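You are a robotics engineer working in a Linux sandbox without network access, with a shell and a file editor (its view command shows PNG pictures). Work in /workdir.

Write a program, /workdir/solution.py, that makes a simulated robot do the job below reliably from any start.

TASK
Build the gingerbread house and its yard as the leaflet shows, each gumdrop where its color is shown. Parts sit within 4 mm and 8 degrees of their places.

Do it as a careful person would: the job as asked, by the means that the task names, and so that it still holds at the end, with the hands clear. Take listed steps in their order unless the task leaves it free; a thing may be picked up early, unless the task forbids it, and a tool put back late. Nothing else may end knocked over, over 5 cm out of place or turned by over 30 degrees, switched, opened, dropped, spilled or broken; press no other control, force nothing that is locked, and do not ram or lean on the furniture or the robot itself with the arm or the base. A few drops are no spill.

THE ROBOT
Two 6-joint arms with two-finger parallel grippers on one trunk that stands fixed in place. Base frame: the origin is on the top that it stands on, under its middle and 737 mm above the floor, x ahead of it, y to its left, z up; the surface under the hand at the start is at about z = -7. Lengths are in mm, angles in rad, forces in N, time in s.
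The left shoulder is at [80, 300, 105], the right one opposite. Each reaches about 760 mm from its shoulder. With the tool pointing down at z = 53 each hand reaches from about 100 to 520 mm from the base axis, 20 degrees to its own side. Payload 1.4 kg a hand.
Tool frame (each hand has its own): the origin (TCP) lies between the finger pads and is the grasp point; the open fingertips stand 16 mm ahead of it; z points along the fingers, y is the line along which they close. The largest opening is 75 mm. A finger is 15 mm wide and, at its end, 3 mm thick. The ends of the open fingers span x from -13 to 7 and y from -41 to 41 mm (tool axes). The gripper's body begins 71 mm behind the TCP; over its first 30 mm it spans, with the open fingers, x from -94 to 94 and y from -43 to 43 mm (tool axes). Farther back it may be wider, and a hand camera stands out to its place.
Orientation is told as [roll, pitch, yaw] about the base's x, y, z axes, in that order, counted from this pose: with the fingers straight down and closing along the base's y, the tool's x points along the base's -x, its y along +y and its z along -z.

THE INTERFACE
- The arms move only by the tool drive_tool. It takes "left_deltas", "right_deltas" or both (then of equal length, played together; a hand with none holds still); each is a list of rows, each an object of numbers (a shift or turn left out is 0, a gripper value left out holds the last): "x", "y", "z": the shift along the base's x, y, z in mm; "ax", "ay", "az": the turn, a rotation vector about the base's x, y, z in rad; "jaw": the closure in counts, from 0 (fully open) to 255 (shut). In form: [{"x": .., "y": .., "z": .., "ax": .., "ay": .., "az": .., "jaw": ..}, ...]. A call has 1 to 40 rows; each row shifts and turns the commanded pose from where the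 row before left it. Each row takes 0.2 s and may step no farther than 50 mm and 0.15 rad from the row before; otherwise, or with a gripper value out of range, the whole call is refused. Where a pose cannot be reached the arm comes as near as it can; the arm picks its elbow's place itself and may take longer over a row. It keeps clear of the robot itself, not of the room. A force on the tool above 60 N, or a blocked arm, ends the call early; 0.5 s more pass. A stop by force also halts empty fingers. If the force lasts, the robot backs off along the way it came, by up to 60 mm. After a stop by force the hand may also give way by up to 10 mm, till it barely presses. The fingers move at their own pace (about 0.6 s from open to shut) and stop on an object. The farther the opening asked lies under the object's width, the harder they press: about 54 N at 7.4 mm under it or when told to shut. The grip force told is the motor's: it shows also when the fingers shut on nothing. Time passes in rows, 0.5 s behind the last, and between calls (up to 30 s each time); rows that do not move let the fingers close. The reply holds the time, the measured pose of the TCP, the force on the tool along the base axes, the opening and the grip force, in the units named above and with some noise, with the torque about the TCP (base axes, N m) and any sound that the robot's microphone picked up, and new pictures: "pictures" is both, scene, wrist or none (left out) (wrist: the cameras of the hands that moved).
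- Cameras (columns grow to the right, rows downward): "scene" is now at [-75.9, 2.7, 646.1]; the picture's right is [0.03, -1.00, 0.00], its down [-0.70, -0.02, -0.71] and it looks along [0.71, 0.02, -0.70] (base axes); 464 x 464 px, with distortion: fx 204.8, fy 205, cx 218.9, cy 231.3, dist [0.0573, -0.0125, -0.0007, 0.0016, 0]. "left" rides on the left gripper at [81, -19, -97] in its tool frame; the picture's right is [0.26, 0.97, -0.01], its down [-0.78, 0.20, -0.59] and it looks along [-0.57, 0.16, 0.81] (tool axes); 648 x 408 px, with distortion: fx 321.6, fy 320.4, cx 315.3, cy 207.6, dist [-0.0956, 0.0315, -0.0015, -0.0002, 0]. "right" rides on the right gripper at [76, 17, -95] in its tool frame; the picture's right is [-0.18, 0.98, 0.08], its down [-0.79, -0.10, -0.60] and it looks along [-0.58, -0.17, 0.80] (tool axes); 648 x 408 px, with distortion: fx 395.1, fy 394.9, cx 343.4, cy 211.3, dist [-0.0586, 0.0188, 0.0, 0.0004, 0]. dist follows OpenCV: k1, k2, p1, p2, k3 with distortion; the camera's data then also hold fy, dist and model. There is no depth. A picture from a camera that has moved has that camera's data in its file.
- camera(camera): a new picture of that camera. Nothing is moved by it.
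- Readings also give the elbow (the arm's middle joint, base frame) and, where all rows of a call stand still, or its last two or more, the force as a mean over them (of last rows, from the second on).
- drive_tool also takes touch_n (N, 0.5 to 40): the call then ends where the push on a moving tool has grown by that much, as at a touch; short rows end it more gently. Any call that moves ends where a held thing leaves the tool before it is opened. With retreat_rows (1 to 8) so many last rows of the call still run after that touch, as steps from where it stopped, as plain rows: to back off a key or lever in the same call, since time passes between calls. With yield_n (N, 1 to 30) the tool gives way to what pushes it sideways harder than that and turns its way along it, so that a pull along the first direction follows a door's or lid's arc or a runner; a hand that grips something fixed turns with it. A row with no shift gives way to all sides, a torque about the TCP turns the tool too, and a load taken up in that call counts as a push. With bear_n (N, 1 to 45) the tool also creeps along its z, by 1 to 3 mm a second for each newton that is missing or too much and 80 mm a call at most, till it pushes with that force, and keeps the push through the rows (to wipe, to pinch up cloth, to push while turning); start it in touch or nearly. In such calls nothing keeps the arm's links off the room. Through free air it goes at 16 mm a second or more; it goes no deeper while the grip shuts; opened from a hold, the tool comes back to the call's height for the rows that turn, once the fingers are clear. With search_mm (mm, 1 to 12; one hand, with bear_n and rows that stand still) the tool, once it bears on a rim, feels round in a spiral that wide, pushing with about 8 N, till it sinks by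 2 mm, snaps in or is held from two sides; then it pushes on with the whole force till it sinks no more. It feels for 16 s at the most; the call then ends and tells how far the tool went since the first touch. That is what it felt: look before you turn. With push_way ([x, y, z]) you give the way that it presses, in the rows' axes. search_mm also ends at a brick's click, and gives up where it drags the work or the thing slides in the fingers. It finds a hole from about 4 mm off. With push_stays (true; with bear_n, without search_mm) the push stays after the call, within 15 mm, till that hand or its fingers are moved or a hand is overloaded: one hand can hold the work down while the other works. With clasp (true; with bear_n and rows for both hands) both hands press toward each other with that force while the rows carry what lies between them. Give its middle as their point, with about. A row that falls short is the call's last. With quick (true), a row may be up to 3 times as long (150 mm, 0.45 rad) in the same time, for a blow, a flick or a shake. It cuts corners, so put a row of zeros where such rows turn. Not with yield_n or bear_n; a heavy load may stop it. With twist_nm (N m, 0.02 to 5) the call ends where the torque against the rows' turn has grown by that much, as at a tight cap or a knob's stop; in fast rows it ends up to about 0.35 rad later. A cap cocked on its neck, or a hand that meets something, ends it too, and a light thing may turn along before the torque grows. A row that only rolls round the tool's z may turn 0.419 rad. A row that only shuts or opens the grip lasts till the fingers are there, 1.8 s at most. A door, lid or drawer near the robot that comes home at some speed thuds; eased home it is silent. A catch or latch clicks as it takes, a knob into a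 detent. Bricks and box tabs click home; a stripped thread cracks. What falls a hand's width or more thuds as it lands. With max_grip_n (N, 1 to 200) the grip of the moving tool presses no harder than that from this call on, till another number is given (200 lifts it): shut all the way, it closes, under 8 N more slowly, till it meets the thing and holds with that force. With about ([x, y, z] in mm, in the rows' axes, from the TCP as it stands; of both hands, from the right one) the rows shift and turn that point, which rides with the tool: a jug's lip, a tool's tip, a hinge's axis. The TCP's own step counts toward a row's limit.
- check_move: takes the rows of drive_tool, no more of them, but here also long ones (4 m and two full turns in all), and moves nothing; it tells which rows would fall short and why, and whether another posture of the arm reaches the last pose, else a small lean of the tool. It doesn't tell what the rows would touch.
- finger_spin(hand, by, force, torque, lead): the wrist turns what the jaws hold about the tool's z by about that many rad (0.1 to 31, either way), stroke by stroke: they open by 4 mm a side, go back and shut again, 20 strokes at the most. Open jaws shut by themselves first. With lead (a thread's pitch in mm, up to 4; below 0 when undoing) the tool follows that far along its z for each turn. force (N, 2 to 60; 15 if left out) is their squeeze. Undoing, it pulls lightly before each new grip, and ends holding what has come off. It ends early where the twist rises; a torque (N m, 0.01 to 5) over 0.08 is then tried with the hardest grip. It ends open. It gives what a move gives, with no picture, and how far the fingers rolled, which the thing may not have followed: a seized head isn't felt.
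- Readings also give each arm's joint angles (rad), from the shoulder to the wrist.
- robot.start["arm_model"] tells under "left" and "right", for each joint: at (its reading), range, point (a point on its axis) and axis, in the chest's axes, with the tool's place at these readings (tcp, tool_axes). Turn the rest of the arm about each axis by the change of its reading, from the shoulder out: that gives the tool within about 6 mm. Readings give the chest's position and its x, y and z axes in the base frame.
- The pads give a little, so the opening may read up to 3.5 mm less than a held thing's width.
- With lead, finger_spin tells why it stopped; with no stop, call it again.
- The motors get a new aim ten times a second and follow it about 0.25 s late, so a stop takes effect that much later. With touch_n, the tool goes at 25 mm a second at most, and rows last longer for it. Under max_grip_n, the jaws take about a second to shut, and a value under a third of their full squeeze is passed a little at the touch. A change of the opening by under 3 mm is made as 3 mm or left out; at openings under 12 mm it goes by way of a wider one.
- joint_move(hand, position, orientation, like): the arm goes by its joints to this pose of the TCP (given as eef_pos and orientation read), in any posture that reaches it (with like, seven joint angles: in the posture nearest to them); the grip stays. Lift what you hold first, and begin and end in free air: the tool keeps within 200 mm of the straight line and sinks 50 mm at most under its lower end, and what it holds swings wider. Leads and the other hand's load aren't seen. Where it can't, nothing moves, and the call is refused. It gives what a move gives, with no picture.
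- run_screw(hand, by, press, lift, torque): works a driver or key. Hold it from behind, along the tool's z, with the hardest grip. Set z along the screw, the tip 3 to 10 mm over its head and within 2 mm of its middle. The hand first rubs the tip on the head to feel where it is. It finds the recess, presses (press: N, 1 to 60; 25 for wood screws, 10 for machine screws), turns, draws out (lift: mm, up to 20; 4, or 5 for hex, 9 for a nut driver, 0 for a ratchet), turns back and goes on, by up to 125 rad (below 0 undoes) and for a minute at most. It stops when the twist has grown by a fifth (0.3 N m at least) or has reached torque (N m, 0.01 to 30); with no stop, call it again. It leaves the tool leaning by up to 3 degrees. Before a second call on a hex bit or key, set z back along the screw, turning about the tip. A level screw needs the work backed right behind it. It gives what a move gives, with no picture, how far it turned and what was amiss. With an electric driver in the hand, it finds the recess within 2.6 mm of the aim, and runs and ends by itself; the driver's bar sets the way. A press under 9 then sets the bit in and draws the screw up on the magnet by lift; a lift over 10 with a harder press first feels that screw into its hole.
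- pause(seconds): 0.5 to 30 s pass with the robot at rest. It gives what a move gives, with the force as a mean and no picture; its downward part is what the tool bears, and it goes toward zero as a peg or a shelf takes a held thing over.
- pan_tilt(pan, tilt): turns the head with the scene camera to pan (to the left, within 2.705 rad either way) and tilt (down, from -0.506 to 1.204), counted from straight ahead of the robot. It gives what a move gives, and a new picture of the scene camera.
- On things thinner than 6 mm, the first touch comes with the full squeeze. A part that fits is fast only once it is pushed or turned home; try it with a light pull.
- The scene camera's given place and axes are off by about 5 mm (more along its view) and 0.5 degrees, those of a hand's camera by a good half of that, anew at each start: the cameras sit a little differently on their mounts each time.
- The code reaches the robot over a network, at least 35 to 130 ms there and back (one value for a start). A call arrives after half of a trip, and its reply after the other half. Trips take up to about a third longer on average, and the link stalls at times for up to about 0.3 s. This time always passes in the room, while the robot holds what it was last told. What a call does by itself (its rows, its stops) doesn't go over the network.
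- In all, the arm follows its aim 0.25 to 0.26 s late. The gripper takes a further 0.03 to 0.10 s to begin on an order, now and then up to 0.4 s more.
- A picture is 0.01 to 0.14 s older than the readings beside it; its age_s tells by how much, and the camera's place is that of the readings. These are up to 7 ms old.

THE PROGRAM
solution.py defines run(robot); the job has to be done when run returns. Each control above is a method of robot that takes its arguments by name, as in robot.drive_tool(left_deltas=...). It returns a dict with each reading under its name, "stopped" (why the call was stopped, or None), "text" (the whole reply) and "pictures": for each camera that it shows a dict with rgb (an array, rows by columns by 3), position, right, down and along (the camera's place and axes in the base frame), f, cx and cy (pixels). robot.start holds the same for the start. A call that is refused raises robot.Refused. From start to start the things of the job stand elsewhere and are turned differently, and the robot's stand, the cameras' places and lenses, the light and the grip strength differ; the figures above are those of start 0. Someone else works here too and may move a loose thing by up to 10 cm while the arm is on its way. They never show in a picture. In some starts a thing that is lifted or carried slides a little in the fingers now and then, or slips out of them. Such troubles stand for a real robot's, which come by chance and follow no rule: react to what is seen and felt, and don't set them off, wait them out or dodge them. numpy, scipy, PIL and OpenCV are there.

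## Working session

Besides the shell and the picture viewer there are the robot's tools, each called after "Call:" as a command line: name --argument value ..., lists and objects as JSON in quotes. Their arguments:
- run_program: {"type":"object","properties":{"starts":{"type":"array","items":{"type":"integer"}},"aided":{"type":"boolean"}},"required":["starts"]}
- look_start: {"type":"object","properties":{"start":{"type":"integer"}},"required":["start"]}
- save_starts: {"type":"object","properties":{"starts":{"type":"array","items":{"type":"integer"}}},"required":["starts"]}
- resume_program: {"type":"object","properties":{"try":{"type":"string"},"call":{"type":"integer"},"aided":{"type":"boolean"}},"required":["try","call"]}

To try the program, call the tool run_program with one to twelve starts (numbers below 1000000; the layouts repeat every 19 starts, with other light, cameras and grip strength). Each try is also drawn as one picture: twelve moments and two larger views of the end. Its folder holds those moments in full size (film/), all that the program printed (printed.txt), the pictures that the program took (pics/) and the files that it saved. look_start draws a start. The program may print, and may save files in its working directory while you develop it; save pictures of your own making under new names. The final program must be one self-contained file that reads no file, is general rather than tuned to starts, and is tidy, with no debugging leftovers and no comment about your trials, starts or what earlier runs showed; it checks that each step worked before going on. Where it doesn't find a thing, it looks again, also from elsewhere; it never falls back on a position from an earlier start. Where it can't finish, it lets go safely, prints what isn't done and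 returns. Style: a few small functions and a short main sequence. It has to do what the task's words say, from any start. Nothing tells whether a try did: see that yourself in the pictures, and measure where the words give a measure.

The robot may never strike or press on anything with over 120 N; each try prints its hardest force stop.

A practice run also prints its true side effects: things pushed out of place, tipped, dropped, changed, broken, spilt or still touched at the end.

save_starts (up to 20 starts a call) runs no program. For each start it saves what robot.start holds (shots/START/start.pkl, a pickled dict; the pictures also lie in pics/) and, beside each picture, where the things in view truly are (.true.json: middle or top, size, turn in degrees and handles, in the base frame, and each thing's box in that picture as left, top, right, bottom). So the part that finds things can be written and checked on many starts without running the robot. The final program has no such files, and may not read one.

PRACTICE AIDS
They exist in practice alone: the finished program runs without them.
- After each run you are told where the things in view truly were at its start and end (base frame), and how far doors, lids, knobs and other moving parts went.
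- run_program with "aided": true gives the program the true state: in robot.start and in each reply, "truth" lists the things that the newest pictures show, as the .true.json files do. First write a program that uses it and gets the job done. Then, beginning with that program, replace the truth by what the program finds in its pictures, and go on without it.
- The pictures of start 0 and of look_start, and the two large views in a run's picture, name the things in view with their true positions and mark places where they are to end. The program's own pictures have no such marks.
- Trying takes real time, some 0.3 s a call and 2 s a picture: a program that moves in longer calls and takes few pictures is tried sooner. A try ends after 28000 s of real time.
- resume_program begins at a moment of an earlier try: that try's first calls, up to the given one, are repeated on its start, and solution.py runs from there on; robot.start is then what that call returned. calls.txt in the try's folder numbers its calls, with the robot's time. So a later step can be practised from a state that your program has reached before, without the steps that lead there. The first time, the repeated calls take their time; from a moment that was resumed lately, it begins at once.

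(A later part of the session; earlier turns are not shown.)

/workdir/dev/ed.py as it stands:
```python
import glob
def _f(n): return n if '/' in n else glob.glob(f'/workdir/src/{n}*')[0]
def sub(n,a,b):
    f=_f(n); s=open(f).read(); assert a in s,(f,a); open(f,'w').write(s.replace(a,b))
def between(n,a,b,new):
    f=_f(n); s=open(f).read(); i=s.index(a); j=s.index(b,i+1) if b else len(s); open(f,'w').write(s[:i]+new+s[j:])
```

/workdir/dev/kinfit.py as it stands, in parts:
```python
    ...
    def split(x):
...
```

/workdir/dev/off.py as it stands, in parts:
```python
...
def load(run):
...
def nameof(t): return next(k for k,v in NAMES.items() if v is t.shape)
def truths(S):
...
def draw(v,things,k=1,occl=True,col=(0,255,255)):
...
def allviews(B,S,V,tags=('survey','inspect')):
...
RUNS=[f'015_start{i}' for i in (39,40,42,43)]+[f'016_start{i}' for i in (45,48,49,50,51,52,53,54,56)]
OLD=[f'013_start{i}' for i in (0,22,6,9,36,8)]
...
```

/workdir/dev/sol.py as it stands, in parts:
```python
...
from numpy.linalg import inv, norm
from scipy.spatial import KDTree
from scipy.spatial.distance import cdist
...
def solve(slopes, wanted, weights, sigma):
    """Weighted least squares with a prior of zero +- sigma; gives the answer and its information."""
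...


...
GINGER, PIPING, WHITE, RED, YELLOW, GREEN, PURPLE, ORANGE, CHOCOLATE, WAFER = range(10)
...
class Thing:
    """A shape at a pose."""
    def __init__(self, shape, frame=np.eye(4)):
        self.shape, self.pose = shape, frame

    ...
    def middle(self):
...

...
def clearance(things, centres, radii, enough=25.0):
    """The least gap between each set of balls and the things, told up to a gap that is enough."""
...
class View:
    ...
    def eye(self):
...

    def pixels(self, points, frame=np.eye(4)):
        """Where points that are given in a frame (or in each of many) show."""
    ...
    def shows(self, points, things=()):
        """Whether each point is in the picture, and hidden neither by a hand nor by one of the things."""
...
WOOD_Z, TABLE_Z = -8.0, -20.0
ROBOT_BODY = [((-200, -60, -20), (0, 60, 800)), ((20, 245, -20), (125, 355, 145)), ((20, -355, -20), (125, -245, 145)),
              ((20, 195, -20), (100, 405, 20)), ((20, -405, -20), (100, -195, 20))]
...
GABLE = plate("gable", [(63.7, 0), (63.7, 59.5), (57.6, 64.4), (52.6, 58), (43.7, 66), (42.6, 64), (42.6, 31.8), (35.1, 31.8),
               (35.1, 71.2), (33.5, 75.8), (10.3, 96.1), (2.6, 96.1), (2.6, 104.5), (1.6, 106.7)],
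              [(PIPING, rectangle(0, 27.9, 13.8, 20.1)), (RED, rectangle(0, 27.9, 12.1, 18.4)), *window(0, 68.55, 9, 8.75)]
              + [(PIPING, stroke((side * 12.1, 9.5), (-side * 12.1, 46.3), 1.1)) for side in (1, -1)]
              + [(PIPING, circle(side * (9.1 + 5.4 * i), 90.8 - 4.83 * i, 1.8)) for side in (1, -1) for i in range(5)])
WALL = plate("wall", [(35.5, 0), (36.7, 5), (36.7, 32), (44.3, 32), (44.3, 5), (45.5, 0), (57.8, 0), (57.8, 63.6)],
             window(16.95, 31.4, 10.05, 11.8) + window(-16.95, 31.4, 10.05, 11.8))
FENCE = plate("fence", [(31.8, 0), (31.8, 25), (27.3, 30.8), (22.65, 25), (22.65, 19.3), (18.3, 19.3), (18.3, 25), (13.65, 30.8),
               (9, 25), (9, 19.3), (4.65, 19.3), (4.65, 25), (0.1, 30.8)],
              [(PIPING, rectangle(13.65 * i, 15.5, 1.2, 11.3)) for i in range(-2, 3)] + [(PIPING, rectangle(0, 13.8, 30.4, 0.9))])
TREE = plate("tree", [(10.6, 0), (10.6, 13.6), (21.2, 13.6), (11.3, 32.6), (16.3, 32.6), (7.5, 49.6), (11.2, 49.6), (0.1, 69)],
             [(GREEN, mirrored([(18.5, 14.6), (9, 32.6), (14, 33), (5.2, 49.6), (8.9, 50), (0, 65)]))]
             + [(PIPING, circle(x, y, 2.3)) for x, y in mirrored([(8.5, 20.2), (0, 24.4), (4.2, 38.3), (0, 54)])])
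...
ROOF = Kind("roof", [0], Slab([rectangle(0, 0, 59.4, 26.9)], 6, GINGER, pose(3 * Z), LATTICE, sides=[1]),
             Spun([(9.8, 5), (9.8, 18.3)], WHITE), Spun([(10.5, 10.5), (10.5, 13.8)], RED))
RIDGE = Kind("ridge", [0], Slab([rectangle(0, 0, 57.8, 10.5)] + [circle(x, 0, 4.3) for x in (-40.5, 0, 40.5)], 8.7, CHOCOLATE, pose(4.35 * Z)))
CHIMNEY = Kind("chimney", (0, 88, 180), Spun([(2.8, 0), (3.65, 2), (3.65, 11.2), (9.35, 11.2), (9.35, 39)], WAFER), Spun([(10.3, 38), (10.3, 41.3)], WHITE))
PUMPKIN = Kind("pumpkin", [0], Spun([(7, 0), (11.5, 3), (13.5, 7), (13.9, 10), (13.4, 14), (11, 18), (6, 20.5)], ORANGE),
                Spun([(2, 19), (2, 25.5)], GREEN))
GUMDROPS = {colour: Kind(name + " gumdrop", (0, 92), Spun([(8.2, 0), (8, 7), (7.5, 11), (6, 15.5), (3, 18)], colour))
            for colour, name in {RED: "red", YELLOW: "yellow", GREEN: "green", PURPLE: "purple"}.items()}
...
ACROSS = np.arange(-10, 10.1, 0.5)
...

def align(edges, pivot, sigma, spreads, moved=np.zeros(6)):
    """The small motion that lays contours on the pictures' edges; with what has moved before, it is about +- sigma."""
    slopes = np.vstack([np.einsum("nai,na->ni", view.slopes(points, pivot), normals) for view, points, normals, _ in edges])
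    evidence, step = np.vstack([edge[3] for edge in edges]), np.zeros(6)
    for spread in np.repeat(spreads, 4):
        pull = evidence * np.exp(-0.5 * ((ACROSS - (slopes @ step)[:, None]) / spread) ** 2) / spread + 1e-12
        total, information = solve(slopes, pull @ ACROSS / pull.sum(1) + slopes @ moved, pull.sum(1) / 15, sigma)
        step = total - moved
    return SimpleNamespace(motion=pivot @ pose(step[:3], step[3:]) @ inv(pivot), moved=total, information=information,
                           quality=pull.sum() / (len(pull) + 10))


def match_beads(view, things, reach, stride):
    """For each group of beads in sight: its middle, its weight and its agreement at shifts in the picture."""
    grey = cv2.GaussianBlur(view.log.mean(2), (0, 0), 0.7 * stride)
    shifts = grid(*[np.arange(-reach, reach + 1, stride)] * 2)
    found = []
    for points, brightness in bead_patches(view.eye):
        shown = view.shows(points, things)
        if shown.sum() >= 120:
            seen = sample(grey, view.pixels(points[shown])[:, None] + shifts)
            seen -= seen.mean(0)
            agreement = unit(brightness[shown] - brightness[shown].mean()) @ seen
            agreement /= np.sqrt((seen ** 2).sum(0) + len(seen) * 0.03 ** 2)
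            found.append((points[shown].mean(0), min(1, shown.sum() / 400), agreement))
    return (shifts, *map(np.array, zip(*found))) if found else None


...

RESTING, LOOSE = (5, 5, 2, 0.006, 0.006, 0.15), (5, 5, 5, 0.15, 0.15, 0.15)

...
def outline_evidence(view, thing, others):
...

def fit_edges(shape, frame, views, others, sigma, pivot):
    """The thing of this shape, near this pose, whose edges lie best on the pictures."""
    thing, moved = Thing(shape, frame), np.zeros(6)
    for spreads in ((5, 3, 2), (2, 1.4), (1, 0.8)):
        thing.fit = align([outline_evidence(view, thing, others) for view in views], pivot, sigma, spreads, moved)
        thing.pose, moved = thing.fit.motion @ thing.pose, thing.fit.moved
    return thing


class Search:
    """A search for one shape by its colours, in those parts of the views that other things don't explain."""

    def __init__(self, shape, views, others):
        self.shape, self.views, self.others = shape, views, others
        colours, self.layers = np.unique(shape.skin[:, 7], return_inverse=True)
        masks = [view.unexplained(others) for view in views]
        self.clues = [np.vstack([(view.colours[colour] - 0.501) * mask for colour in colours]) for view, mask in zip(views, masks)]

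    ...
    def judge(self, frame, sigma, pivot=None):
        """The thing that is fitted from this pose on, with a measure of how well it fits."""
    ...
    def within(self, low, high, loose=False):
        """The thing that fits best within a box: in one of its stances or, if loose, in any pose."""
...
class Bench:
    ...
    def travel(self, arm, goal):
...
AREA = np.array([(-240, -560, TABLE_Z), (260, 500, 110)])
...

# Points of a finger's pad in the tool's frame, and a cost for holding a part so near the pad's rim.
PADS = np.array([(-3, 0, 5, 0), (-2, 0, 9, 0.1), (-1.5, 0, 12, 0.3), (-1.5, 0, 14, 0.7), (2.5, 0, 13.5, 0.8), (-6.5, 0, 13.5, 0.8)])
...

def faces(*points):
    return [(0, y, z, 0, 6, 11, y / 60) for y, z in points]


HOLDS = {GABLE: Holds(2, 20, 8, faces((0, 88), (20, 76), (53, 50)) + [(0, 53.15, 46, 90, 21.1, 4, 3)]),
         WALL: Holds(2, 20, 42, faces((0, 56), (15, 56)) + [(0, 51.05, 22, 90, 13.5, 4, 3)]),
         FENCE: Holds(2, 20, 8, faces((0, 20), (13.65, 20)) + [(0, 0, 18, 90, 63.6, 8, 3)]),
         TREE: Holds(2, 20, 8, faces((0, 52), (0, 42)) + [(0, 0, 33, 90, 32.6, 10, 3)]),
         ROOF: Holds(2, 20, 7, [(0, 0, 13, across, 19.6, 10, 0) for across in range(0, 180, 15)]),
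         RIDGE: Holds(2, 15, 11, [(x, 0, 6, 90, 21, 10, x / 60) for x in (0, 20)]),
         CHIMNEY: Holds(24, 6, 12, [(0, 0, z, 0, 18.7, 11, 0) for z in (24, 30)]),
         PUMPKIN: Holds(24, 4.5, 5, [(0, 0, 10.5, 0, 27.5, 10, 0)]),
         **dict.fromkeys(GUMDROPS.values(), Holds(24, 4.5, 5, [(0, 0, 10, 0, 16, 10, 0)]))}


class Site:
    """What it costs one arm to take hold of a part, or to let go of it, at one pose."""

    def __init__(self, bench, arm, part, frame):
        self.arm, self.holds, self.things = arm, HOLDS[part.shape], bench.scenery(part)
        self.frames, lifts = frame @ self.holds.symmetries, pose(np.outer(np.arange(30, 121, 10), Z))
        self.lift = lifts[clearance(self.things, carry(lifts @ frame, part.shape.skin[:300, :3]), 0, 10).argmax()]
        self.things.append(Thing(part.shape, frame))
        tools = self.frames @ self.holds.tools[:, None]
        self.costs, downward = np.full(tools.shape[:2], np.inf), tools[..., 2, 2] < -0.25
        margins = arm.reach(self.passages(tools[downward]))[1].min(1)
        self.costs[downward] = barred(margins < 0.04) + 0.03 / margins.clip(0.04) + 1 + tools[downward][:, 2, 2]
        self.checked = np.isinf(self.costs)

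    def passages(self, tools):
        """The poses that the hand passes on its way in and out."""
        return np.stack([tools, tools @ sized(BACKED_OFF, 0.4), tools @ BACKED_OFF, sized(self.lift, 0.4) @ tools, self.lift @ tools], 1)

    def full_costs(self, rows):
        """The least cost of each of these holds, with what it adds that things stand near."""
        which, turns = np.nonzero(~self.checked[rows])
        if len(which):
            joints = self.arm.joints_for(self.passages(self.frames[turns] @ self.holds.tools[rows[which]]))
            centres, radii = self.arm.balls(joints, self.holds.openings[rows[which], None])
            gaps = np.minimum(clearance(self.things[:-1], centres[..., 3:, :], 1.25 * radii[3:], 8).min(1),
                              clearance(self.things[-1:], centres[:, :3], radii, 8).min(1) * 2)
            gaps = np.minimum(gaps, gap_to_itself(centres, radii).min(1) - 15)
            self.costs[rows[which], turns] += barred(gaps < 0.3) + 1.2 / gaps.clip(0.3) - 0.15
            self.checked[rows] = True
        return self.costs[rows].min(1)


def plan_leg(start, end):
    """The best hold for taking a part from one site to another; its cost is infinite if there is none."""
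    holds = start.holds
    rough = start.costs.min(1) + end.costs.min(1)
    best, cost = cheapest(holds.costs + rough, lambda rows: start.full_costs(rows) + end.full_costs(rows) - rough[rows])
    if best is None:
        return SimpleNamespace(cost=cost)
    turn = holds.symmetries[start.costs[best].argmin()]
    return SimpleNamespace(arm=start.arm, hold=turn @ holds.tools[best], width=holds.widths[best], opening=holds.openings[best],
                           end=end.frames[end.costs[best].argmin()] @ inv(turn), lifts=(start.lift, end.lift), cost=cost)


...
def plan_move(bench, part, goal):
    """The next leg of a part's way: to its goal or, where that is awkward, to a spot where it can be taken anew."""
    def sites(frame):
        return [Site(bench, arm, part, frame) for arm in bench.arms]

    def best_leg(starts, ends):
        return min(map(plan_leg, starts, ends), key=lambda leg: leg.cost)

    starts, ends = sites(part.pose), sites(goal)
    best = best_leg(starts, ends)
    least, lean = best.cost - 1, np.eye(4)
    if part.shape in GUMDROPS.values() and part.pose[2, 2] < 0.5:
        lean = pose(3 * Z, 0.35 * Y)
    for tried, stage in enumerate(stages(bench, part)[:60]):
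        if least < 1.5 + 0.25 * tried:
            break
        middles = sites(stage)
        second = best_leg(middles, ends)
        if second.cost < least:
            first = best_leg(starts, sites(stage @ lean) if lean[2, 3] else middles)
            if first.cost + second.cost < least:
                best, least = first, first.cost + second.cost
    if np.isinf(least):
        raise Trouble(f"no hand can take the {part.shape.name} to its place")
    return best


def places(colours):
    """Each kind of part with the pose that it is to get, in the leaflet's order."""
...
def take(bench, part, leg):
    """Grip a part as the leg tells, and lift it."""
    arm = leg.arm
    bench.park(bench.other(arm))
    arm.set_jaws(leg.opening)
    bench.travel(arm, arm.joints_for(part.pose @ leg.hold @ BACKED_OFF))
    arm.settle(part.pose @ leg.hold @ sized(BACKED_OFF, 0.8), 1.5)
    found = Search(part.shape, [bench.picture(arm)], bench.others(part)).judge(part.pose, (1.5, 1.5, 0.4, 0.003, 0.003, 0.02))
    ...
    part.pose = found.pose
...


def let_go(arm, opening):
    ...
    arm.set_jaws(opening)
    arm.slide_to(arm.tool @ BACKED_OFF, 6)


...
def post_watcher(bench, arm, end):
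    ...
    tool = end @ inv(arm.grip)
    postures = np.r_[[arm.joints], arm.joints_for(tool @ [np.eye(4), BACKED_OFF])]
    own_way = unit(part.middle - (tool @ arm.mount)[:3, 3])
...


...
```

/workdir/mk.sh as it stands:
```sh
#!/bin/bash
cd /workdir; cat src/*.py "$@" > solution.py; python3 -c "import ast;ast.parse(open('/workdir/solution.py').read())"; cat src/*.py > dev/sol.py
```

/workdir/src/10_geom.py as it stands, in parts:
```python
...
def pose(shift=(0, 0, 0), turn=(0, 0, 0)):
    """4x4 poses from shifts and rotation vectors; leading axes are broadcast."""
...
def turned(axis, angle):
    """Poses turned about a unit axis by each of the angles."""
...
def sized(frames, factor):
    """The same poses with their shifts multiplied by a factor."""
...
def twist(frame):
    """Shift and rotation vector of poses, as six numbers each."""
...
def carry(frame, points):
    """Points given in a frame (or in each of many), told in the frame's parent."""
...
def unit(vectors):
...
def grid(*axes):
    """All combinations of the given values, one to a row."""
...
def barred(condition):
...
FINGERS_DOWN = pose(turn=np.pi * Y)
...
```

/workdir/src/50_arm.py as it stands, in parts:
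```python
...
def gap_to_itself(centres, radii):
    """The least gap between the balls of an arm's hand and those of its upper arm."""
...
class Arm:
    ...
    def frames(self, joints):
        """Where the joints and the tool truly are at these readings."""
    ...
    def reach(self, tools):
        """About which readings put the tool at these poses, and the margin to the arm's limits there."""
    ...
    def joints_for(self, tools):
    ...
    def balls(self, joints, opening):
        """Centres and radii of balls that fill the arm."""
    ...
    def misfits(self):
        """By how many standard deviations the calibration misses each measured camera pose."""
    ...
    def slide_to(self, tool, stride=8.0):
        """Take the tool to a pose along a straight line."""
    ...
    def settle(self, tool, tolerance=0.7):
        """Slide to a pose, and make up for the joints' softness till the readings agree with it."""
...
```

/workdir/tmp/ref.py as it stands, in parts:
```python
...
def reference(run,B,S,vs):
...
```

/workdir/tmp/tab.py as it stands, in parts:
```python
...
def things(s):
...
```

View /workdir/tmp/a.png

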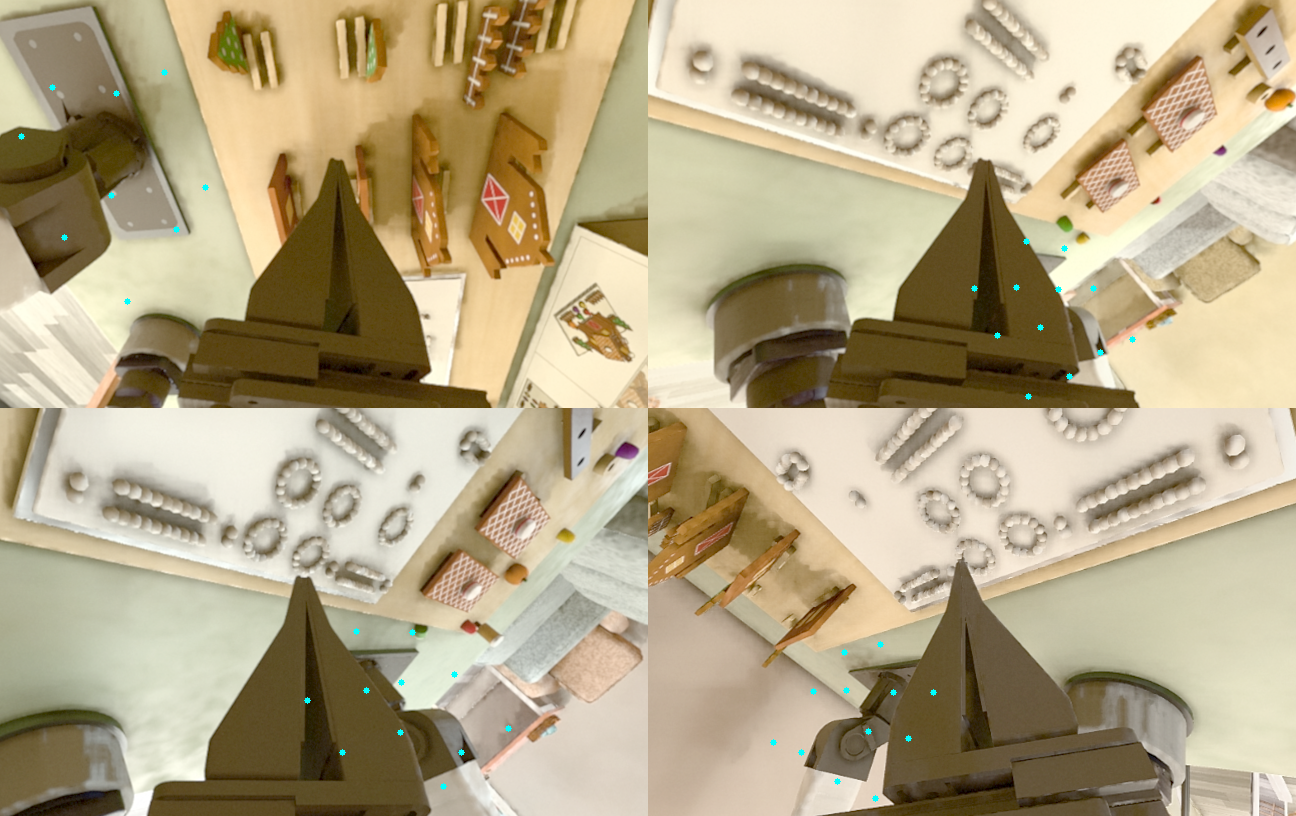

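```bash
cd /workdir && cat > tmp/e.py <<'EOF'
from ed import *
sub('35','((20, 245, -20), (125, 355, 145)), ((20, -355, -20), (125, -245, 145)),','((35, 258, -20), (118, 342, 140)), ((35, -342, -20), (118, -258, 140)),')
between('70','# Points of a finger','def faces','''# Points of a finger's pad in the tool's frame, the share by which the fingers open, and a cost for holding a part so.
PADS = np.array([(-3, 0, 5, 1, 0), (-2, 0, 9, 1, 0.1), (-1.5, 0, 12, 1, 0.3), (-1.5, 0, 14, 1, 0.7), (2.5, 0, 13.5, 1, 0.8),
                 (-6.5, 0, 13.5, 1, 0.8), (-1.5, 0, 14, 0.6, 1.1), (3.5, 0, 14.5, 0.6, 1.5), (-7, 0, 14.5, 0.6, 1.5)])
BACKED_OFF = pose(np.outer((0, 12, 24, 32, 40), -Z))


class Holds:
    """All the ways in which the fingers can hold one kind of part.

    A pinch is: its point, the way across the part (degrees about z, from x, and out of level),
    the width there, how much wider the fingers may open, and a cost. The entry is the depth of the part's seat."""

    def __init__(self, symmetry, force, entry, pinches):
        self.symmetries, self.force, self.entry = turned(Z, np.arange(symmetry) * 2 * np.pi / symmetry), force, entry
        flips = (-90, 90) if symmetry == 2 else [90]
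        pinch, pad, flip, tilt = np.int32(grid(range(len(pinches)), range(len(PADS)), flips, range(-180, 180, 10))).T
        pinches, pads = np.array(pinches, float)[pinch], PADS[pad]
        across, slant, self.widths, wider, costs = pinches.T[3:]
        turns = turned(Z, np.radians(across + flip)) @ turned(X, np.radians(slant)) @ turned(Y, np.radians(tilt))
        self.tools = pose(pinches[:, :3]) @ turns @ FINGERS_DOWN @ pose(-pads[:, :3])
        self.openings, self.costs = self.widths + wider * pads[:, 3], costs + pads[:, 4]


''')
between('70','def faces','class Site','''def faces(*points):
    return [(0, y, z, 0, 0, 6, 11, y / 60) for y, z in points]


HOLDS = {GABLE: Holds(2, 20, 8, faces((0, 88), (20, 76), (53, 50)) + [(0, 53.15, 46, 90, 0, 21.1, 4, 4)]),
         WALL: Holds(2, 20, 42, faces((0, 56), (15, 56)) + [(0, 51.05, 22, 90, 0, 13.5, 4, 4)]),
         FENCE: Holds(2, 20, 8, faces((0, 20), (13.65, 20)) + [(0, 0, 18, 90, 0, 63.6, 8, 4)]),
         TREE: Holds(2, 20, 8, faces((0, 52), (0, 42)) + [(0, 0, 33, 90, 0, 32.6, 10, 4)]),
         ROOF: Holds(2, 20, 7, [(0, 0, 13, across, 0, 19.6, 10, 0) for across in range(0, 180, 15)]),
         RIDGE: Holds(2, 15, 11, [(x, 0, 6, 90, 0, 21, 10, x / 60) for x in (0, 20)]),
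         CHIMNEY: Holds(24, 6, 12, [(0, 0, z, 0, 0, 18.7, 11, 0) for z in (24, 30)]),
         PUMPKIN: Holds(24, 4.5, 5, [(0, 0, 10.5, 0, slant, 27.5, 10, abs(slant) / 12) for slant in (0, -15, 15)]),
         **dict.fromkeys(GUMDROPS.values(), Holds(24, 4.5, 5, [(0, 0, 10, 0, 0, 16, 10, 0)]))}


def backed_off(arm, tool):
    """The pose from which the hand comes in to a hold; it lies nearer where the arm is at its limits."""
    poses = tool @ BACKED_OFF
    return poses[2 + (arm.reach(poses[3:])[1] > 0.03).sum()]


''')
between('70','        margins = arm.reach(self.passages','def plan_leg','''        margins = arm.reach(self.passages(tools[downward]))[1]
        self.costs[downward] = barred(margins[:, :-1].min(1) < 0.025) + 0.03 / margins.min(1).clip(0.025) + 1 + tools[downward][:, 2, 2]
        self.checked = np.isinf(self.costs)

    def passages(self, tools):
        """The poses that the hand passes on its way in and out."""
        lifted = [sized(self.lift, share) @ tools for share in (0.4, 1)]
        return np.stack([tools @ back for back in BACKED_OFF[:3]] + lifted + [tools @ BACKED_OFF[-1]], 1)

    def full_costs(self, rows):
        """The least cost of each of these holds, with what it adds that things stand near."""
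        which, turns = np.nonzero(~self.checked[rows])
        if len(which):
            joints = self.arm.joints_for(self.passages(self.frames[turns] @ self.holds.tools[rows[which]]))
            centres, radii = self.arm.balls(joints, self.holds.openings[rows[which], None])
            gaps = np.minimum(clearance(self.things[:-1], centres[..., 3:, :], 1.25 * radii[3:], 8).min(1),
                              clearance(self.things[-1:], centres[:, :3], radii, 8).min(1) * 2)
            gaps = np.minimum(gaps, gap_to_itself(centres, radii).min(1) / 3 - 1)
            self.costs[rows[which], turns] += barred(gaps < -1) + np.interp(gaps, (-1, 0.5, 1.5, 3, 8), (7, 1.5, 0.65, 0.25, 0))
            self.checked[rows] = True
        return self.costs[rows].min(1)


''')
sub('70','lean = pose(3 * Z, 0.35 * Y)','lean = pose(4 * Z, 0.5 * Y)')
sub('70','pose(np.outer(np.arange(30, 121, 10), Z))','pose(np.outer(np.arange(25, 121, 5), Z))')
between('80','    bench.travel(arm, arm.joints_for(part.pose','    found = ','''    bench.travel(arm, arm.joints_for(backed_off(arm, part.pose @ leg.hold)))
    arm.settle(backed_off(arm, part.pose @ leg.hold) @ pose(6 * Z), 1.5)
''')
sub('80','arm.slide_to(arm.tool @ BACKED_OFF, 6)','arm.slide_to(backed_off(arm, arm.tool), 6)')
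sub('80','arm.joints_for(tool @ [np.eye(4), BACKED_OFF])','arm.joints_for(np.array([tool, backed_off(arm, tool)]))')
EOF
PYTHONPATH=dev python3 tmp/e.py && ./mk.sh && cat > tmp/t12.py <<'EOF'
import sys; sys.path[:0]=['dev','tmp']
from ref import *
for run in sys.argv[1:] or RUNS+OLD:
    B,S,V=load(run); B.parts=reference(run,B,S,None); B.avoided=[]; left=list(B.parts); out=[]; t0=time.time()
    for kind,goal in places((RED,GREEN,YELLOW,PURPLE)):
        p=min((x for x in left if x.shape is kind),key=lambda x:x.middle[0]); left.remove(p); s=kind.name[:3]+'_'*int(tilt(p)>60)
        for k in range(4):
            try: l=plan_move(B,p,goal)
            except Trouble: s+='**'; break
            s+=f"{l.arm.side[0].upper()}{l.cost:.1f}"
            if norm(l.end[:3,3]-goal[:3,3])<1: break
            p.pose=l.end if l.end[2,2]>.99 else pose(l.end[:3,3]-4*Z)
        if k or '*' in s or l.cost>1.5: out.append(s)
        p.pose=goal
    print(run[4:],f'{time.time()-t0:.0f}s',*out,flush=True)
EOF
cat > tmp/pl.sh <<'EOF'
export OMP_NUM_THREADS=1; python3 tmp/t12.py 015_start{39,40,42,43} 016_start{45,48,49,50,51} > tmp/o1 2>&1 & python3 tmp/t12.py 016_start{52,53,54,56} 013_start{0,22,6,9,36,8} > tmp/o2 2>&1; wait; cat tmp/o1 tmp/o2
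EOF
bash tmp/pl.sh
```

```text
start39 13s ridR2.4 treL0.2R0.5
start40 13s ridR2.3 treL0.7R0.4 redR1.9
start42 14s ridR2.7 treL0.2R0.3 redR1.9
start43 25s ridR2.5 treL0.2R0.2 redR2.3 gre_R1.4R1.3 yelR1.5
start45 21s ridR2.4 treL0.2R0.3 gre_R2.1R1.5
start48 23s ridR2.2 treL0.6R0.3 redR1.6 yel_L2.2L1.2
start49 16s gabL1.6 ridL2.8 treL0.2R0.2
start50 32s ridR2.5 treL0.3R0.3 pumR2.9 redR1.9 greR1.1R1.3
start51 15s ridR2.6 treL0.2R0.2
start52 17s ridR2.4 treL0.2R1.0
start53 63s ridR2.4 treL0.4R0.3 red_R2.0L1.2 yel_**
start54 19s ridR2.5 treL0.2R0.3 pumR2.6 redR2.5
start56 13s ridR2.4 treL0.2R0.2
start0 34s ridR2.8 treL0.2R0.2 redR0.8L1.3 yel_R1.9L1.1
start22 35s rooR1.7 ridR2.1 gre_**
start6 24s ridR2.4 treL1.0R0.3 red_R2.2L1.5
start9 18s gabL2.3 ridR3.1 treL0.2R0.3 redR1.8 gre_R1.7R1.3
start36 11s ridR2.6 treL0.2R0.2 redR1.9
start8 10s ridR2.4 treL0.2R0.4 pumR1.5
```

```bash
cd /workdir && cat > tmp/t22.py <<'EOF'
import sys; sys.path[:0]=['dev','tmp']
from ref import *
# per-view pixel offsets of every reference part
rows=[]
for run in sys.argv[1:]:
    B,S,V=load(run); vs=allviews(B,S,V); T=reference(run,B,S,vs)
    for v in vs:
        for t in T:
            o=[x for x in T if x is not t]; d=norm(v.eye-t.middle)
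            if d>400 or v.shows(carry(t.pose,t.shape.skin[:40,:3]),o).mean()<.8: continue
            f=fit_edges(t.shape,t.pose,[v],o,(4,4,.01,1e-4,1e-4,1e-4),pose(t.middle,twist(v.pose)[3:]))
            px=(v.pixels(f.middle[None])-v.pixels(t.middle[None]))[0]
            rows.append((run,v.index,nameof(t),d,*px,f.fit.quality,norm(f.middle-t.middle)))
            if run=='018_start56' and t.shape is CHIMNEY: print(v.index,v.arm.side,'d%.0f'%d,px,'q%.2f'%f.fit.quality,v.joints,unit(t.middle-v.eye))
A=np.array([r[3:] for r in rows]); k=A[:,3]>.45
for lo,hi in((0,200),(200,280),(280,400)):
    m=k&(A[:,0]>lo)&(A[:,0]<hi); print(lo,hi,m.sum(),'px',np.percentile(norm(A[m,1:3],axis=1),[50,80,95,99]),'mm',np.percentile(A[m,4],[50,80,95,99]))
EOF
OMP_NUM_THREADS=1 python3 tmp/t22.py 018_start56 016_start45 016_start50 016_start53 015_start42
```

```text
23 right d231 [5.84 7.19] q0.16 [-0.19  0.76 -0.81 -0.29 -0.43 -1.67] [-0.44 -0.37 -0.82]
35 right d187 [-0.13  0.32] q0.51 [-0.19  0.31  0.19 -1.16  0.02  1.69] [ 0.43  0.47 -0.77]
36 right d271 [-2.51  6.62] q0.37 [-0.04  0.64 -0.46 -0.09 -0.08 -1.56] [-0.05 -0.79 -0.61]
38 right d206 [ 0.06 -0.72] q0.50 [-0.14  0.8  -0.73 -0.33 -0.09  1.82] [-0.    0.45 -0.9 ]
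39 right d260 [-0.88  5.19] q0.52 [-0.55  0.37 -0.06 -0.25  0.54  1.97] [ 0.74  0.5  -0.44]
41 right d213 [2.87 3.7 ] q0.06 [-0.25  0.88 -0.92 -0.18 -0.32 -1.81] [-0.54 -0.24 -0.8 ]
42 right d344 [-1.12  5.28] q0.35 [ 0.19  0.54 -0.44 -0.13 -0.32 -1.63] [ 0.04 -0.86 -0.5 ]
44 right d184 [-3.47  8.76] q0.35 [-0.53  0.37  0.27 -1.29  0.83  1.87] [ 0.42  0.85 -0.31]
46 right d325 [-1.93  6.26] q0.43 [-0.74  0.24  0.19 -0.36  0.62  1.8 ] [ 0.88  0.38 -0.29]
47 right d207 [-0.31  0.31] q0.52 [-0.14  0.8  -0.73 -0.32 -0.08  1.81] [ 0.01  0.46 -0.89]
49 right d270 [-2.72  6.78] q0.35 [-0.04  0.63 -0.45 -0.11 -0.09 -1.55] [-0.04 -0.8  -0.6 ]
0 200 25 px [0.75 1.23 2.21 4.66] mm [0.37 0.59 1.08 2.12]
200 280 245 px [0.78 1.24 2.36 3.69] mm [0.5  0.79 1.48 2.31]
280 400 193 px [1.12 1.91 3.05 4.95] mm [0.95 1.47 2.49 3.57]
```

```bash
cd /workdir && cat > tmp/t23.py <<'EOF'
import sys; sys.path[:0]=['dev','tmp']
from ref import *
for run in RUNS+OLD+['018_start39','018_start8','018_start56']:
    S=pickle.load(open(f'runs/{run}/shots.pkl','rb'))[0]
    try: R=[p for n,p in pickle.load(open(f'runs/{run}/ref.pkl','rb')) if n=='chimney'][0][:3,3]
    except Exception: R=None
    print(run,[(t['centre'],t['size'],t['tilt']) for t in truths(S) if 'chimney' in t['name']][:1],R)
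run='018_start56'
B,S,V=load(run); vs=allviews(B,S,V); T=reference(run,B,S,vs); t=[x for x in T if x.shape is CHIMNEY][0]
vs=[v for v in vs if v.index in (23,35,36,38,39,41,44,46)]
f=fit_edges(CHIMNEY,pose(-4*Z)@t.pose,vs,[],LOOSE,pose(t.middle)); print(f.pose,f.fit.quality)
o=[cv2.getRectSubPix(draw(v,[f],3),(300,360),tuple(map(float,3*v.pixels(t.middle[None])[0]))) for v in vs]
cv2.imwrite('tmp/a.png',np.vstack([np.hstack(o[:4]),np.hstack(o[4:])])[...,::-1])
EOF
OMP_NUM_THREADS=1 python3 tmp/t23.py
```

```text
015_start39 [([463.0, -243.0, 24.0], [21.0, 21.0, 43.0], 0)] [ 178.61 -255.44   -6.93]
015_start40 [([481.0, -382.0, 27.0], [21.0, 21.0, 43.0], 0)] [ 129.71 -368.61   -6.87]
015_start42 [([438.0, -91.0, 22.0], [20.0, 20.0, 40.0], 0)] [136.02 -92.1   -7.77]
015_start43 [([511.0, -288.0, 30.0], [20.0, 20.0, 40.0], 0)] [ 148.26 -276.48   -6.96]
016_start45 [([188.0, -329.0, 30.0], [21.0, 21.0, 42.0], 0)] [-110.39 -269.98   -7.07]
016_start48 [([342.0, -396.0, 27.0], [21.0, 21.0, 42.0], 0)] [  42.82 -403.41   -7.04]
016_start49 [([500.0, -99.0, 22.0], [20.0, 20.0, 41.0], 0)] [ 191.07 -135.48   -7.78]
016_start50 [([400.0, -290.0, 30.0], [20.0, 20.0, 41.0], 0)] [ 155.94 -301.37   -8.36]
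016_start51 [([263.0, -437.0, 18.0], [20.0, 20.0, 40.0], 0)] [  11.09 -455.12  -18.73]
016_start52 [([185.0, -395.0, 25.0], [20.0, 20.0, 42.0], 0)] [ -84.71 -381.47   -7.61]
016_start53 [([459.0, -180.0, 27.0], [20.0, 20.0, 42.0], 0)] [ 165.04 -169.16   -8.48]
016_start54 [([544.0, -308.0, 30.0], [20.0, 20.0, 42.0], 0)] [ 174.5  -333.05   -6.5 ]
016_start56 [([522.0, -418.0, 23.0], [20.0, 20.0, 41.0], 0)] [ 154.5 -394.9   -6.9]
013_start0 [([287.0, -250.0, 24.0], [19.0, 19.0, 40.0], 0)] [ -15.68 -323.32   -7.79]
013_start22 [([161.0, -491.0, 25.0], [21.0, 21.0, 43.0], 0)] [-105.31 -385.21   -7.73]
013_start6 [([175.0, -246.0, 23.0], [20.0, 20.0, 41.0], 0)] [-106.08 -223.41   -7.06]
013_start9 [([365.0, -251.0, 28.0], [20.0, 20.0, 41.0], 0)] [  45.41 -310.25   -8.82]
013_start36 [([169.0, -361.0, 12.0], [20.0, 20.0, 40.0], 0)] [-146.68 -334.27  -20.27]
013_start8 [([250.0, -441.0, 16.0], [20.0, 20.0, 42.0], 0)] [ -39.25 -434.18  -19.2 ]
018_start39 [([463.0, -243.0, 24.0], [21.0, 21.0, 43.0], 0)] None
018_start8 [([250.0, -441.0, 16.0], [20.0, 20.0, 42.0], 0)] None
018_start56 [([522.0, -418.0, 23.0], [20.0, 20.0, 41.0], 0)] [ 156.01 -392.15  -11.1 ]
[[  -0.57    0.82   -0.    155.9 ]
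 [  -0.82   -0.57   -0.01 -392.03]
 [  -0.01   -0.      1.    -10.86]
 [   0.      0.      0.      1.  ]] 0.2097285227433401
```

View /workdir/tmp/a.png

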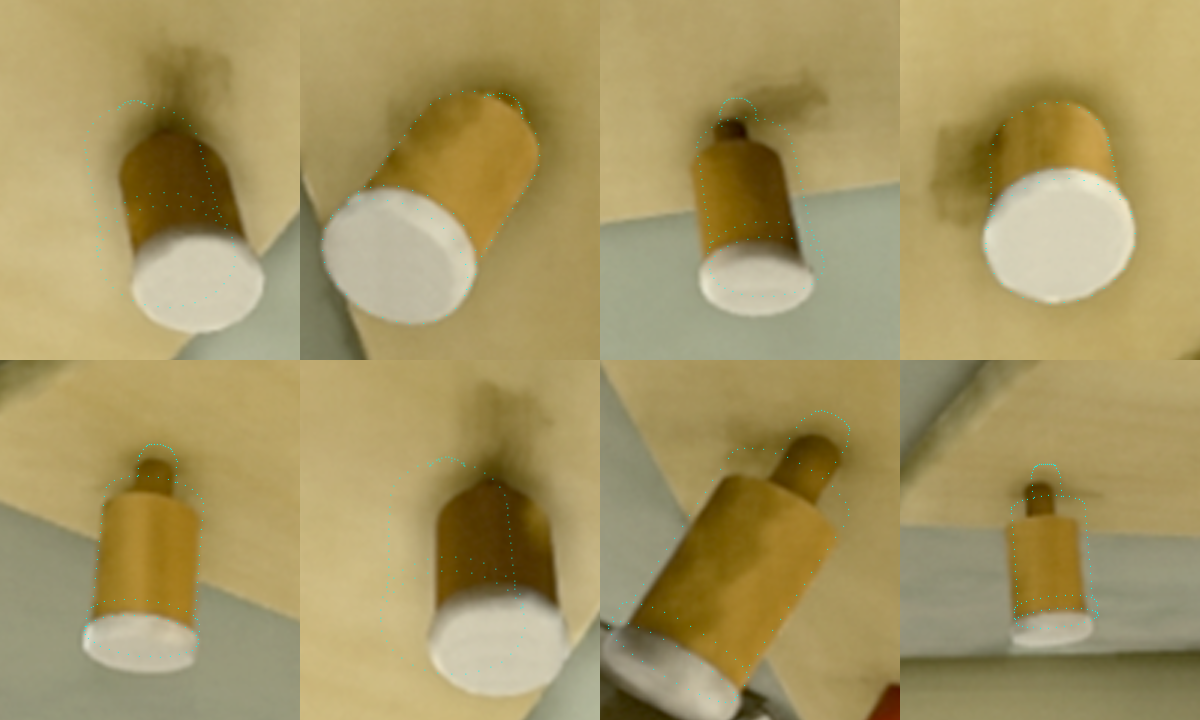

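```bash
cd /workdir && cp dev/sol.py tmp/sol_old.py && cat > tmp/t24.py <<'EOF'
import sys; sys.path[:0]=['dev','tmp']
from ref import *
run='018_start56'
B,S,V=load(run); vs=allviews(B,S,V); T=reference(run,B,S,vs); t=[x for x in T if x.shape is CHIMNEY][0]
o=[x for x in T if x is not t]
for n in (18,22,26,30,34):
    s=Search(CHIMNEY,vs[:n][-18:],o)
    for f in (s.within(*AREA),s.judge(pose((155,-394.5,-7)),RESTING)): print(n,f.pose[:3,3],'q%.2f m%.2f'%(f.fit.quality,f.match),f.sure,f.fit.moved[6:].round(1))
EOF
export OMP_NUM_THREADS=1; python3 tmp/t24.py
cat > tmp/e.py <<'EOF'
from ed import *
between('40','def align','def match_beads','''def align(edges, pivot, sigma, spreads, slack=1e-3, before=None):
    """The small motion that lays contours on the pictures' edges; with an earlier one, it is about +- sigma.

    Besides, each picture may lie off by about so many pixels of slack."""
    slopes = np.vstack([np.einsum("nai,na->ni", view.slopes(points, pivot), normals) for view, points, normals, _ in edges])
    slopes, sigma = np.c_[slopes, block_diag(*[edge[2] for edge in edges])], np.r_[sigma, [slack] * 2 * len(edges)]
    evidence, moved = np.vstack([edge[3] for edge in edges]), before.moved if before else 0 * sigma
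    done = moved * (np.arange(len(sigma)) < 6)
    for spread in np.repeat(spreads, 4):
        pull = evidence * np.exp(-0.5 * ((ACROSS - (slopes @ (moved - done))[:, None]) / spread) ** 2) / spread + 1e-12
        moved, information = solve(slopes, pull @ ACROSS / pull.sum(1) + slopes @ done, pull.sum(1) / 15, sigma)
    return SimpleNamespace(motion=pivot @ pose(*np.split(moved[:6] - done[:6], 2)) @ inv(pivot), moved=moved,
                           information=information[:6, :6], quality=pull.sum() / (len(pull) + 10))


''')
sub('00','from scipy.spatial import KDTree','from scipy.linalg import block_diag\nfrom scipy.spatial import KDTree')
between('45','def fit_edges','class Search','''def fit_edges(shape, frame, views, others, sigma, pivot):
    """The thing of this shape, near this pose, whose edges lie best on the pictures."""
    thing = Thing(shape, frame)
    for spreads in ((5, 3, 2), (2, 1.4), (1, 0.8)):
        thing.fit = align([outline_evidence(view, thing, others) for view in views], pivot, sigma, spreads, SLACK, thing.fit)
        thing.pose = thing.fit.motion @ thing.pose
    return thing


''')
sub('45','RESTING, LOOSE =','SLACK = 0.8\nRESTING, LOOSE =')
sub('15','self.shape, self.pose = shape, frame','self.shape, self.pose, self.fit = shape, frame, None')
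EOF
PYTHONPATH=dev python3 tmp/e.py && ./mk.sh && python3 tmp/t24.py
```

```text
18 [ 153.8  -394.82   -6.76] q0.34 m0.39 False []
18 [ 153.77 -394.91   -6.65] q0.33 m0.37 False []
22 [ 155.07 -393.44   -7.22] q0.26 m0.23 False []
22 [ 155.18 -393.45   -7.17] q0.26 m0.26 False []
26 [ 155.02 -393.27   -6.84] q0.27 m0.19 False []
26 [ 155.5  -393.14   -7.33] q0.27 m0.21 False []
30 [ 155.89 -393.67   -8.38] q0.31 m0.20 False []
30 [ 155.87 -392.57  -10.29] q0.39 m0.18 True []
34 [ 155.91 -393.67   -8.26] q0.31 m0.16 False []
34 [ 155.87 -392.57  -10.29] q0.39 m0.14 False []
18 [ 153.86 -394.74   -6.9 ] q0.34 m0.39 False [ 0.1  0.1  0.  -0.  -0.1  0.2 -0.   0.2]
18 [ 153.77 -394.83   -6.81] q0.34 m0.37 False [ 0.1  0.1  0.  -0.  -0.1  0.1 -0.   0.2]
22 [ 155.   -393.73   -7.94] q0.28 m0.24 False [ 0.3 -0.1 -0.3 -0.   0.1 -0.   0.1  0.3]
22 [ 155.07 -393.73   -7.88] q0.28 m0.26 False [ 0.3 -0.1 -0.3 -0.1  0.1 -0.   0.1  0.3]
26 [ 155.08 -393.38   -7.35] q0.26 m0.19 False [ 0.1 -0.  -0.1 -0.1  0.  -0.1  0.1  0.2]
26 [ 155.22 -393.57   -7.9 ] q0.27 m0.23 False [ 0.3 -0.1 -0.3 -0.1  0.   0.   0.1  0.3]
30 [ 155.6  -393.31   -8.89] q0.34 m0.20 False [ 0.1  0.2  0.4 -0.1 -0.3 -0.1 -0.3  0. ]
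30 [ 155.76 -392.8    -9.8 ] q0.38 m0.20 True [ 0.2  0.2  0.3 -0.  -0.2 -0.2 -0.3  0.1]
34 [ 155.6  -393.19   -9.08] q0.35 m0.15 False [ 0.1  0.2  0.4 -0.1 -0.3 -0.2 -0.3  0.1]
34 [ 155.76 -392.8    -9.8 ] q0.38 m0.17 False [ 0.2  0.2  0.3 -0.  -0.2 -0.2 -0.3  0.1]
```

```bash
cd /workdir && export OMP_NUM_THREADS=1; sed -i 's/^SLACK = .*/SLACK = 2.5/' src/45_find.py; ./mk.sh; cat >> tmp/t24.py <<'EOF'
for a in B.arms: print(a.side,a.base[:3,3],len(a.sightings),np.sqrt((a.misfits().reshape(-1,6)**2).mean(1)),'\n',a.own[6:9],a.own[9:]*1e3,np.array([s[0] for s in a.sightings])[:,5])
EOF
python3 tmp/t24.py
```

```text
18 [ 154.72 -395.6    -7.04] q0.36 m0.37 True [ 1.4  1.4  2.3 -0.   0.2 -0.  -0.   0.4]
18 [ 154.71 -395.54   -6.93] q0.36 m0.34 True [ 1.5  1.3  2.3 -0.1  0.1 -0.1 -0.   0.4]
22 [ 155.37 -393.66   -8.05] q0.40 m0.22 True [ 1.7 -0.5 -1.4 -0.5  0.7  0.5  0.7  1.6]
22 [ 155.38 -393.69   -8.02] q0.40 m0.25 True [ 1.9 -0.5 -1.4 -0.6  0.8  0.5  0.8  1.5]
26 [ 155.33 -393.52   -7.99] q0.39 m0.18 True [ 1.8 -0.8 -1.5 -0.7  0.2  0.1  0.6  1.5]
26 [ 155.46 -393.38   -8.3 ] q0.39 m0.21 True [ 1.7 -0.8 -1.2 -0.8  0.2  0.2  0.5  1.8]
30 [ 155.36 -393.71   -7.47] q0.42 m0.24 True [ 0.2  2.6  2.3 -1.  -1.4 -0.9 -1.6 -0.3]
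30 [ 155.48 -393.52   -7.81] q0.43 m0.26 True [-0.   2.8  2.2 -1.  -1.3 -0.9 -1.4 -0.3]
34 [ 155.37 -393.72   -7.41] q0.43 m0.20 True [ 0.2  2.5  2.3 -1.  -1.5 -0.9 -1.6 -0.1]
34 [ 155.48 -393.52   -7.81] q0.43 m0.23 True [-0.   2.8  2.2 -1.  -1.3 -0.9 -1.4 -0.3]
left [-265.24  357.02   95.39] 9 [0.44 0.4  0.39 0.36 0.29 0.41 0.2  0.66 0.42] 
 [ 2.85 -1.98 -0.71] [  2.97   0.81   0.42   2.48   2.91  -2.74 -17.23 -29.8  -42.82] [ 0.05  0.43  1.09 -0.9  -0.44  0.23  0.76 -1.45  1.8 ]
right [-286.6  -248.81   95.07] 9 [0.45 0.47 0.17 0.1  0.32 0.31 0.18 0.38 0.27] 
 [ 1.05  1.79 -1.93] [ -3.56   1.09   2.15 -12.22   6.27   5.11  50.4   28.9  -81.89] [-0.09  0.23  0.82 -0.85 -0.59  0.05  0.42 -1.6   1.44]
```

```bash
cd /workdir && export OMP_NUM_THREADS=1; rm runs/018_start56/ref.pkl; cat > tmp/bm.sh <<'EOF'
export OMP_NUM_THREADS=1; python3 tmp/ref.py 1 015_start{39,40,42,43} 016_start{45,48,49,50,51} 018_start56 > tmp/o1 2>&1 & python3 tmp/ref.py 1 016_start{52,53,54,56} 013_start{0,22,6,9,36,8} > tmp/o2 2>&1; wait; cat tmp/o1 tmp/o2 | cut -c5-250
EOF
time bash tmp/bm.sh
```

```text
start39 0.63s 0/17 
start40 0.41s 1/17 fence e711 q0.20 m0.55
start42 0.71s 0/17 
start43 0.41s 0/17 
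start45 0.38s 0/17 
start48 0.42s 0/17 
start49 0.39s 2/17 gable e113 q0.24 m0.52; green gumdrop e1 q0.62 m0.03
start50 0.37s 1/17 FALSE tree e6 q0.50 m0.39
start51 0.41s 0/17 
start56 0.56s 0/17 
start52 0.37s 1/17 FALSE ridge e11 q0.50 m0.60
start53 0.39s 3/17 FALSE ridge e4 q0.59 m0.47; FALSE yellow gumdrop e5 q0.65 m0.60; chimney e480 q0.19 m0.58
start54 0.40s 3/17 FALSE pumpkin e12 q0.44 m0.43; FALSE ridge e8 q0.56 m0.63; chimney e659 q0.15 m0.47
start56 0.39s 1/17 FALSE wall e4 q0.48 m0.55
start0 0.43s 1/17 FALSE ridge e9 q0.47 m0.62
start22 0.42s 1/17 FALSE ridge e5 q0.62 m0.53
start6 0.44s 1/17 chimney e565 q0.13 m0.24
start9 0.43s 0/17 
start36 0.43s 2/17 roof e515 q0.19 m0.43; wall e334 q0.17 m0.00
start8 0.45s 0/17 
real	1m36.720s
user	2m52.452s
sys	0m1.878s
```

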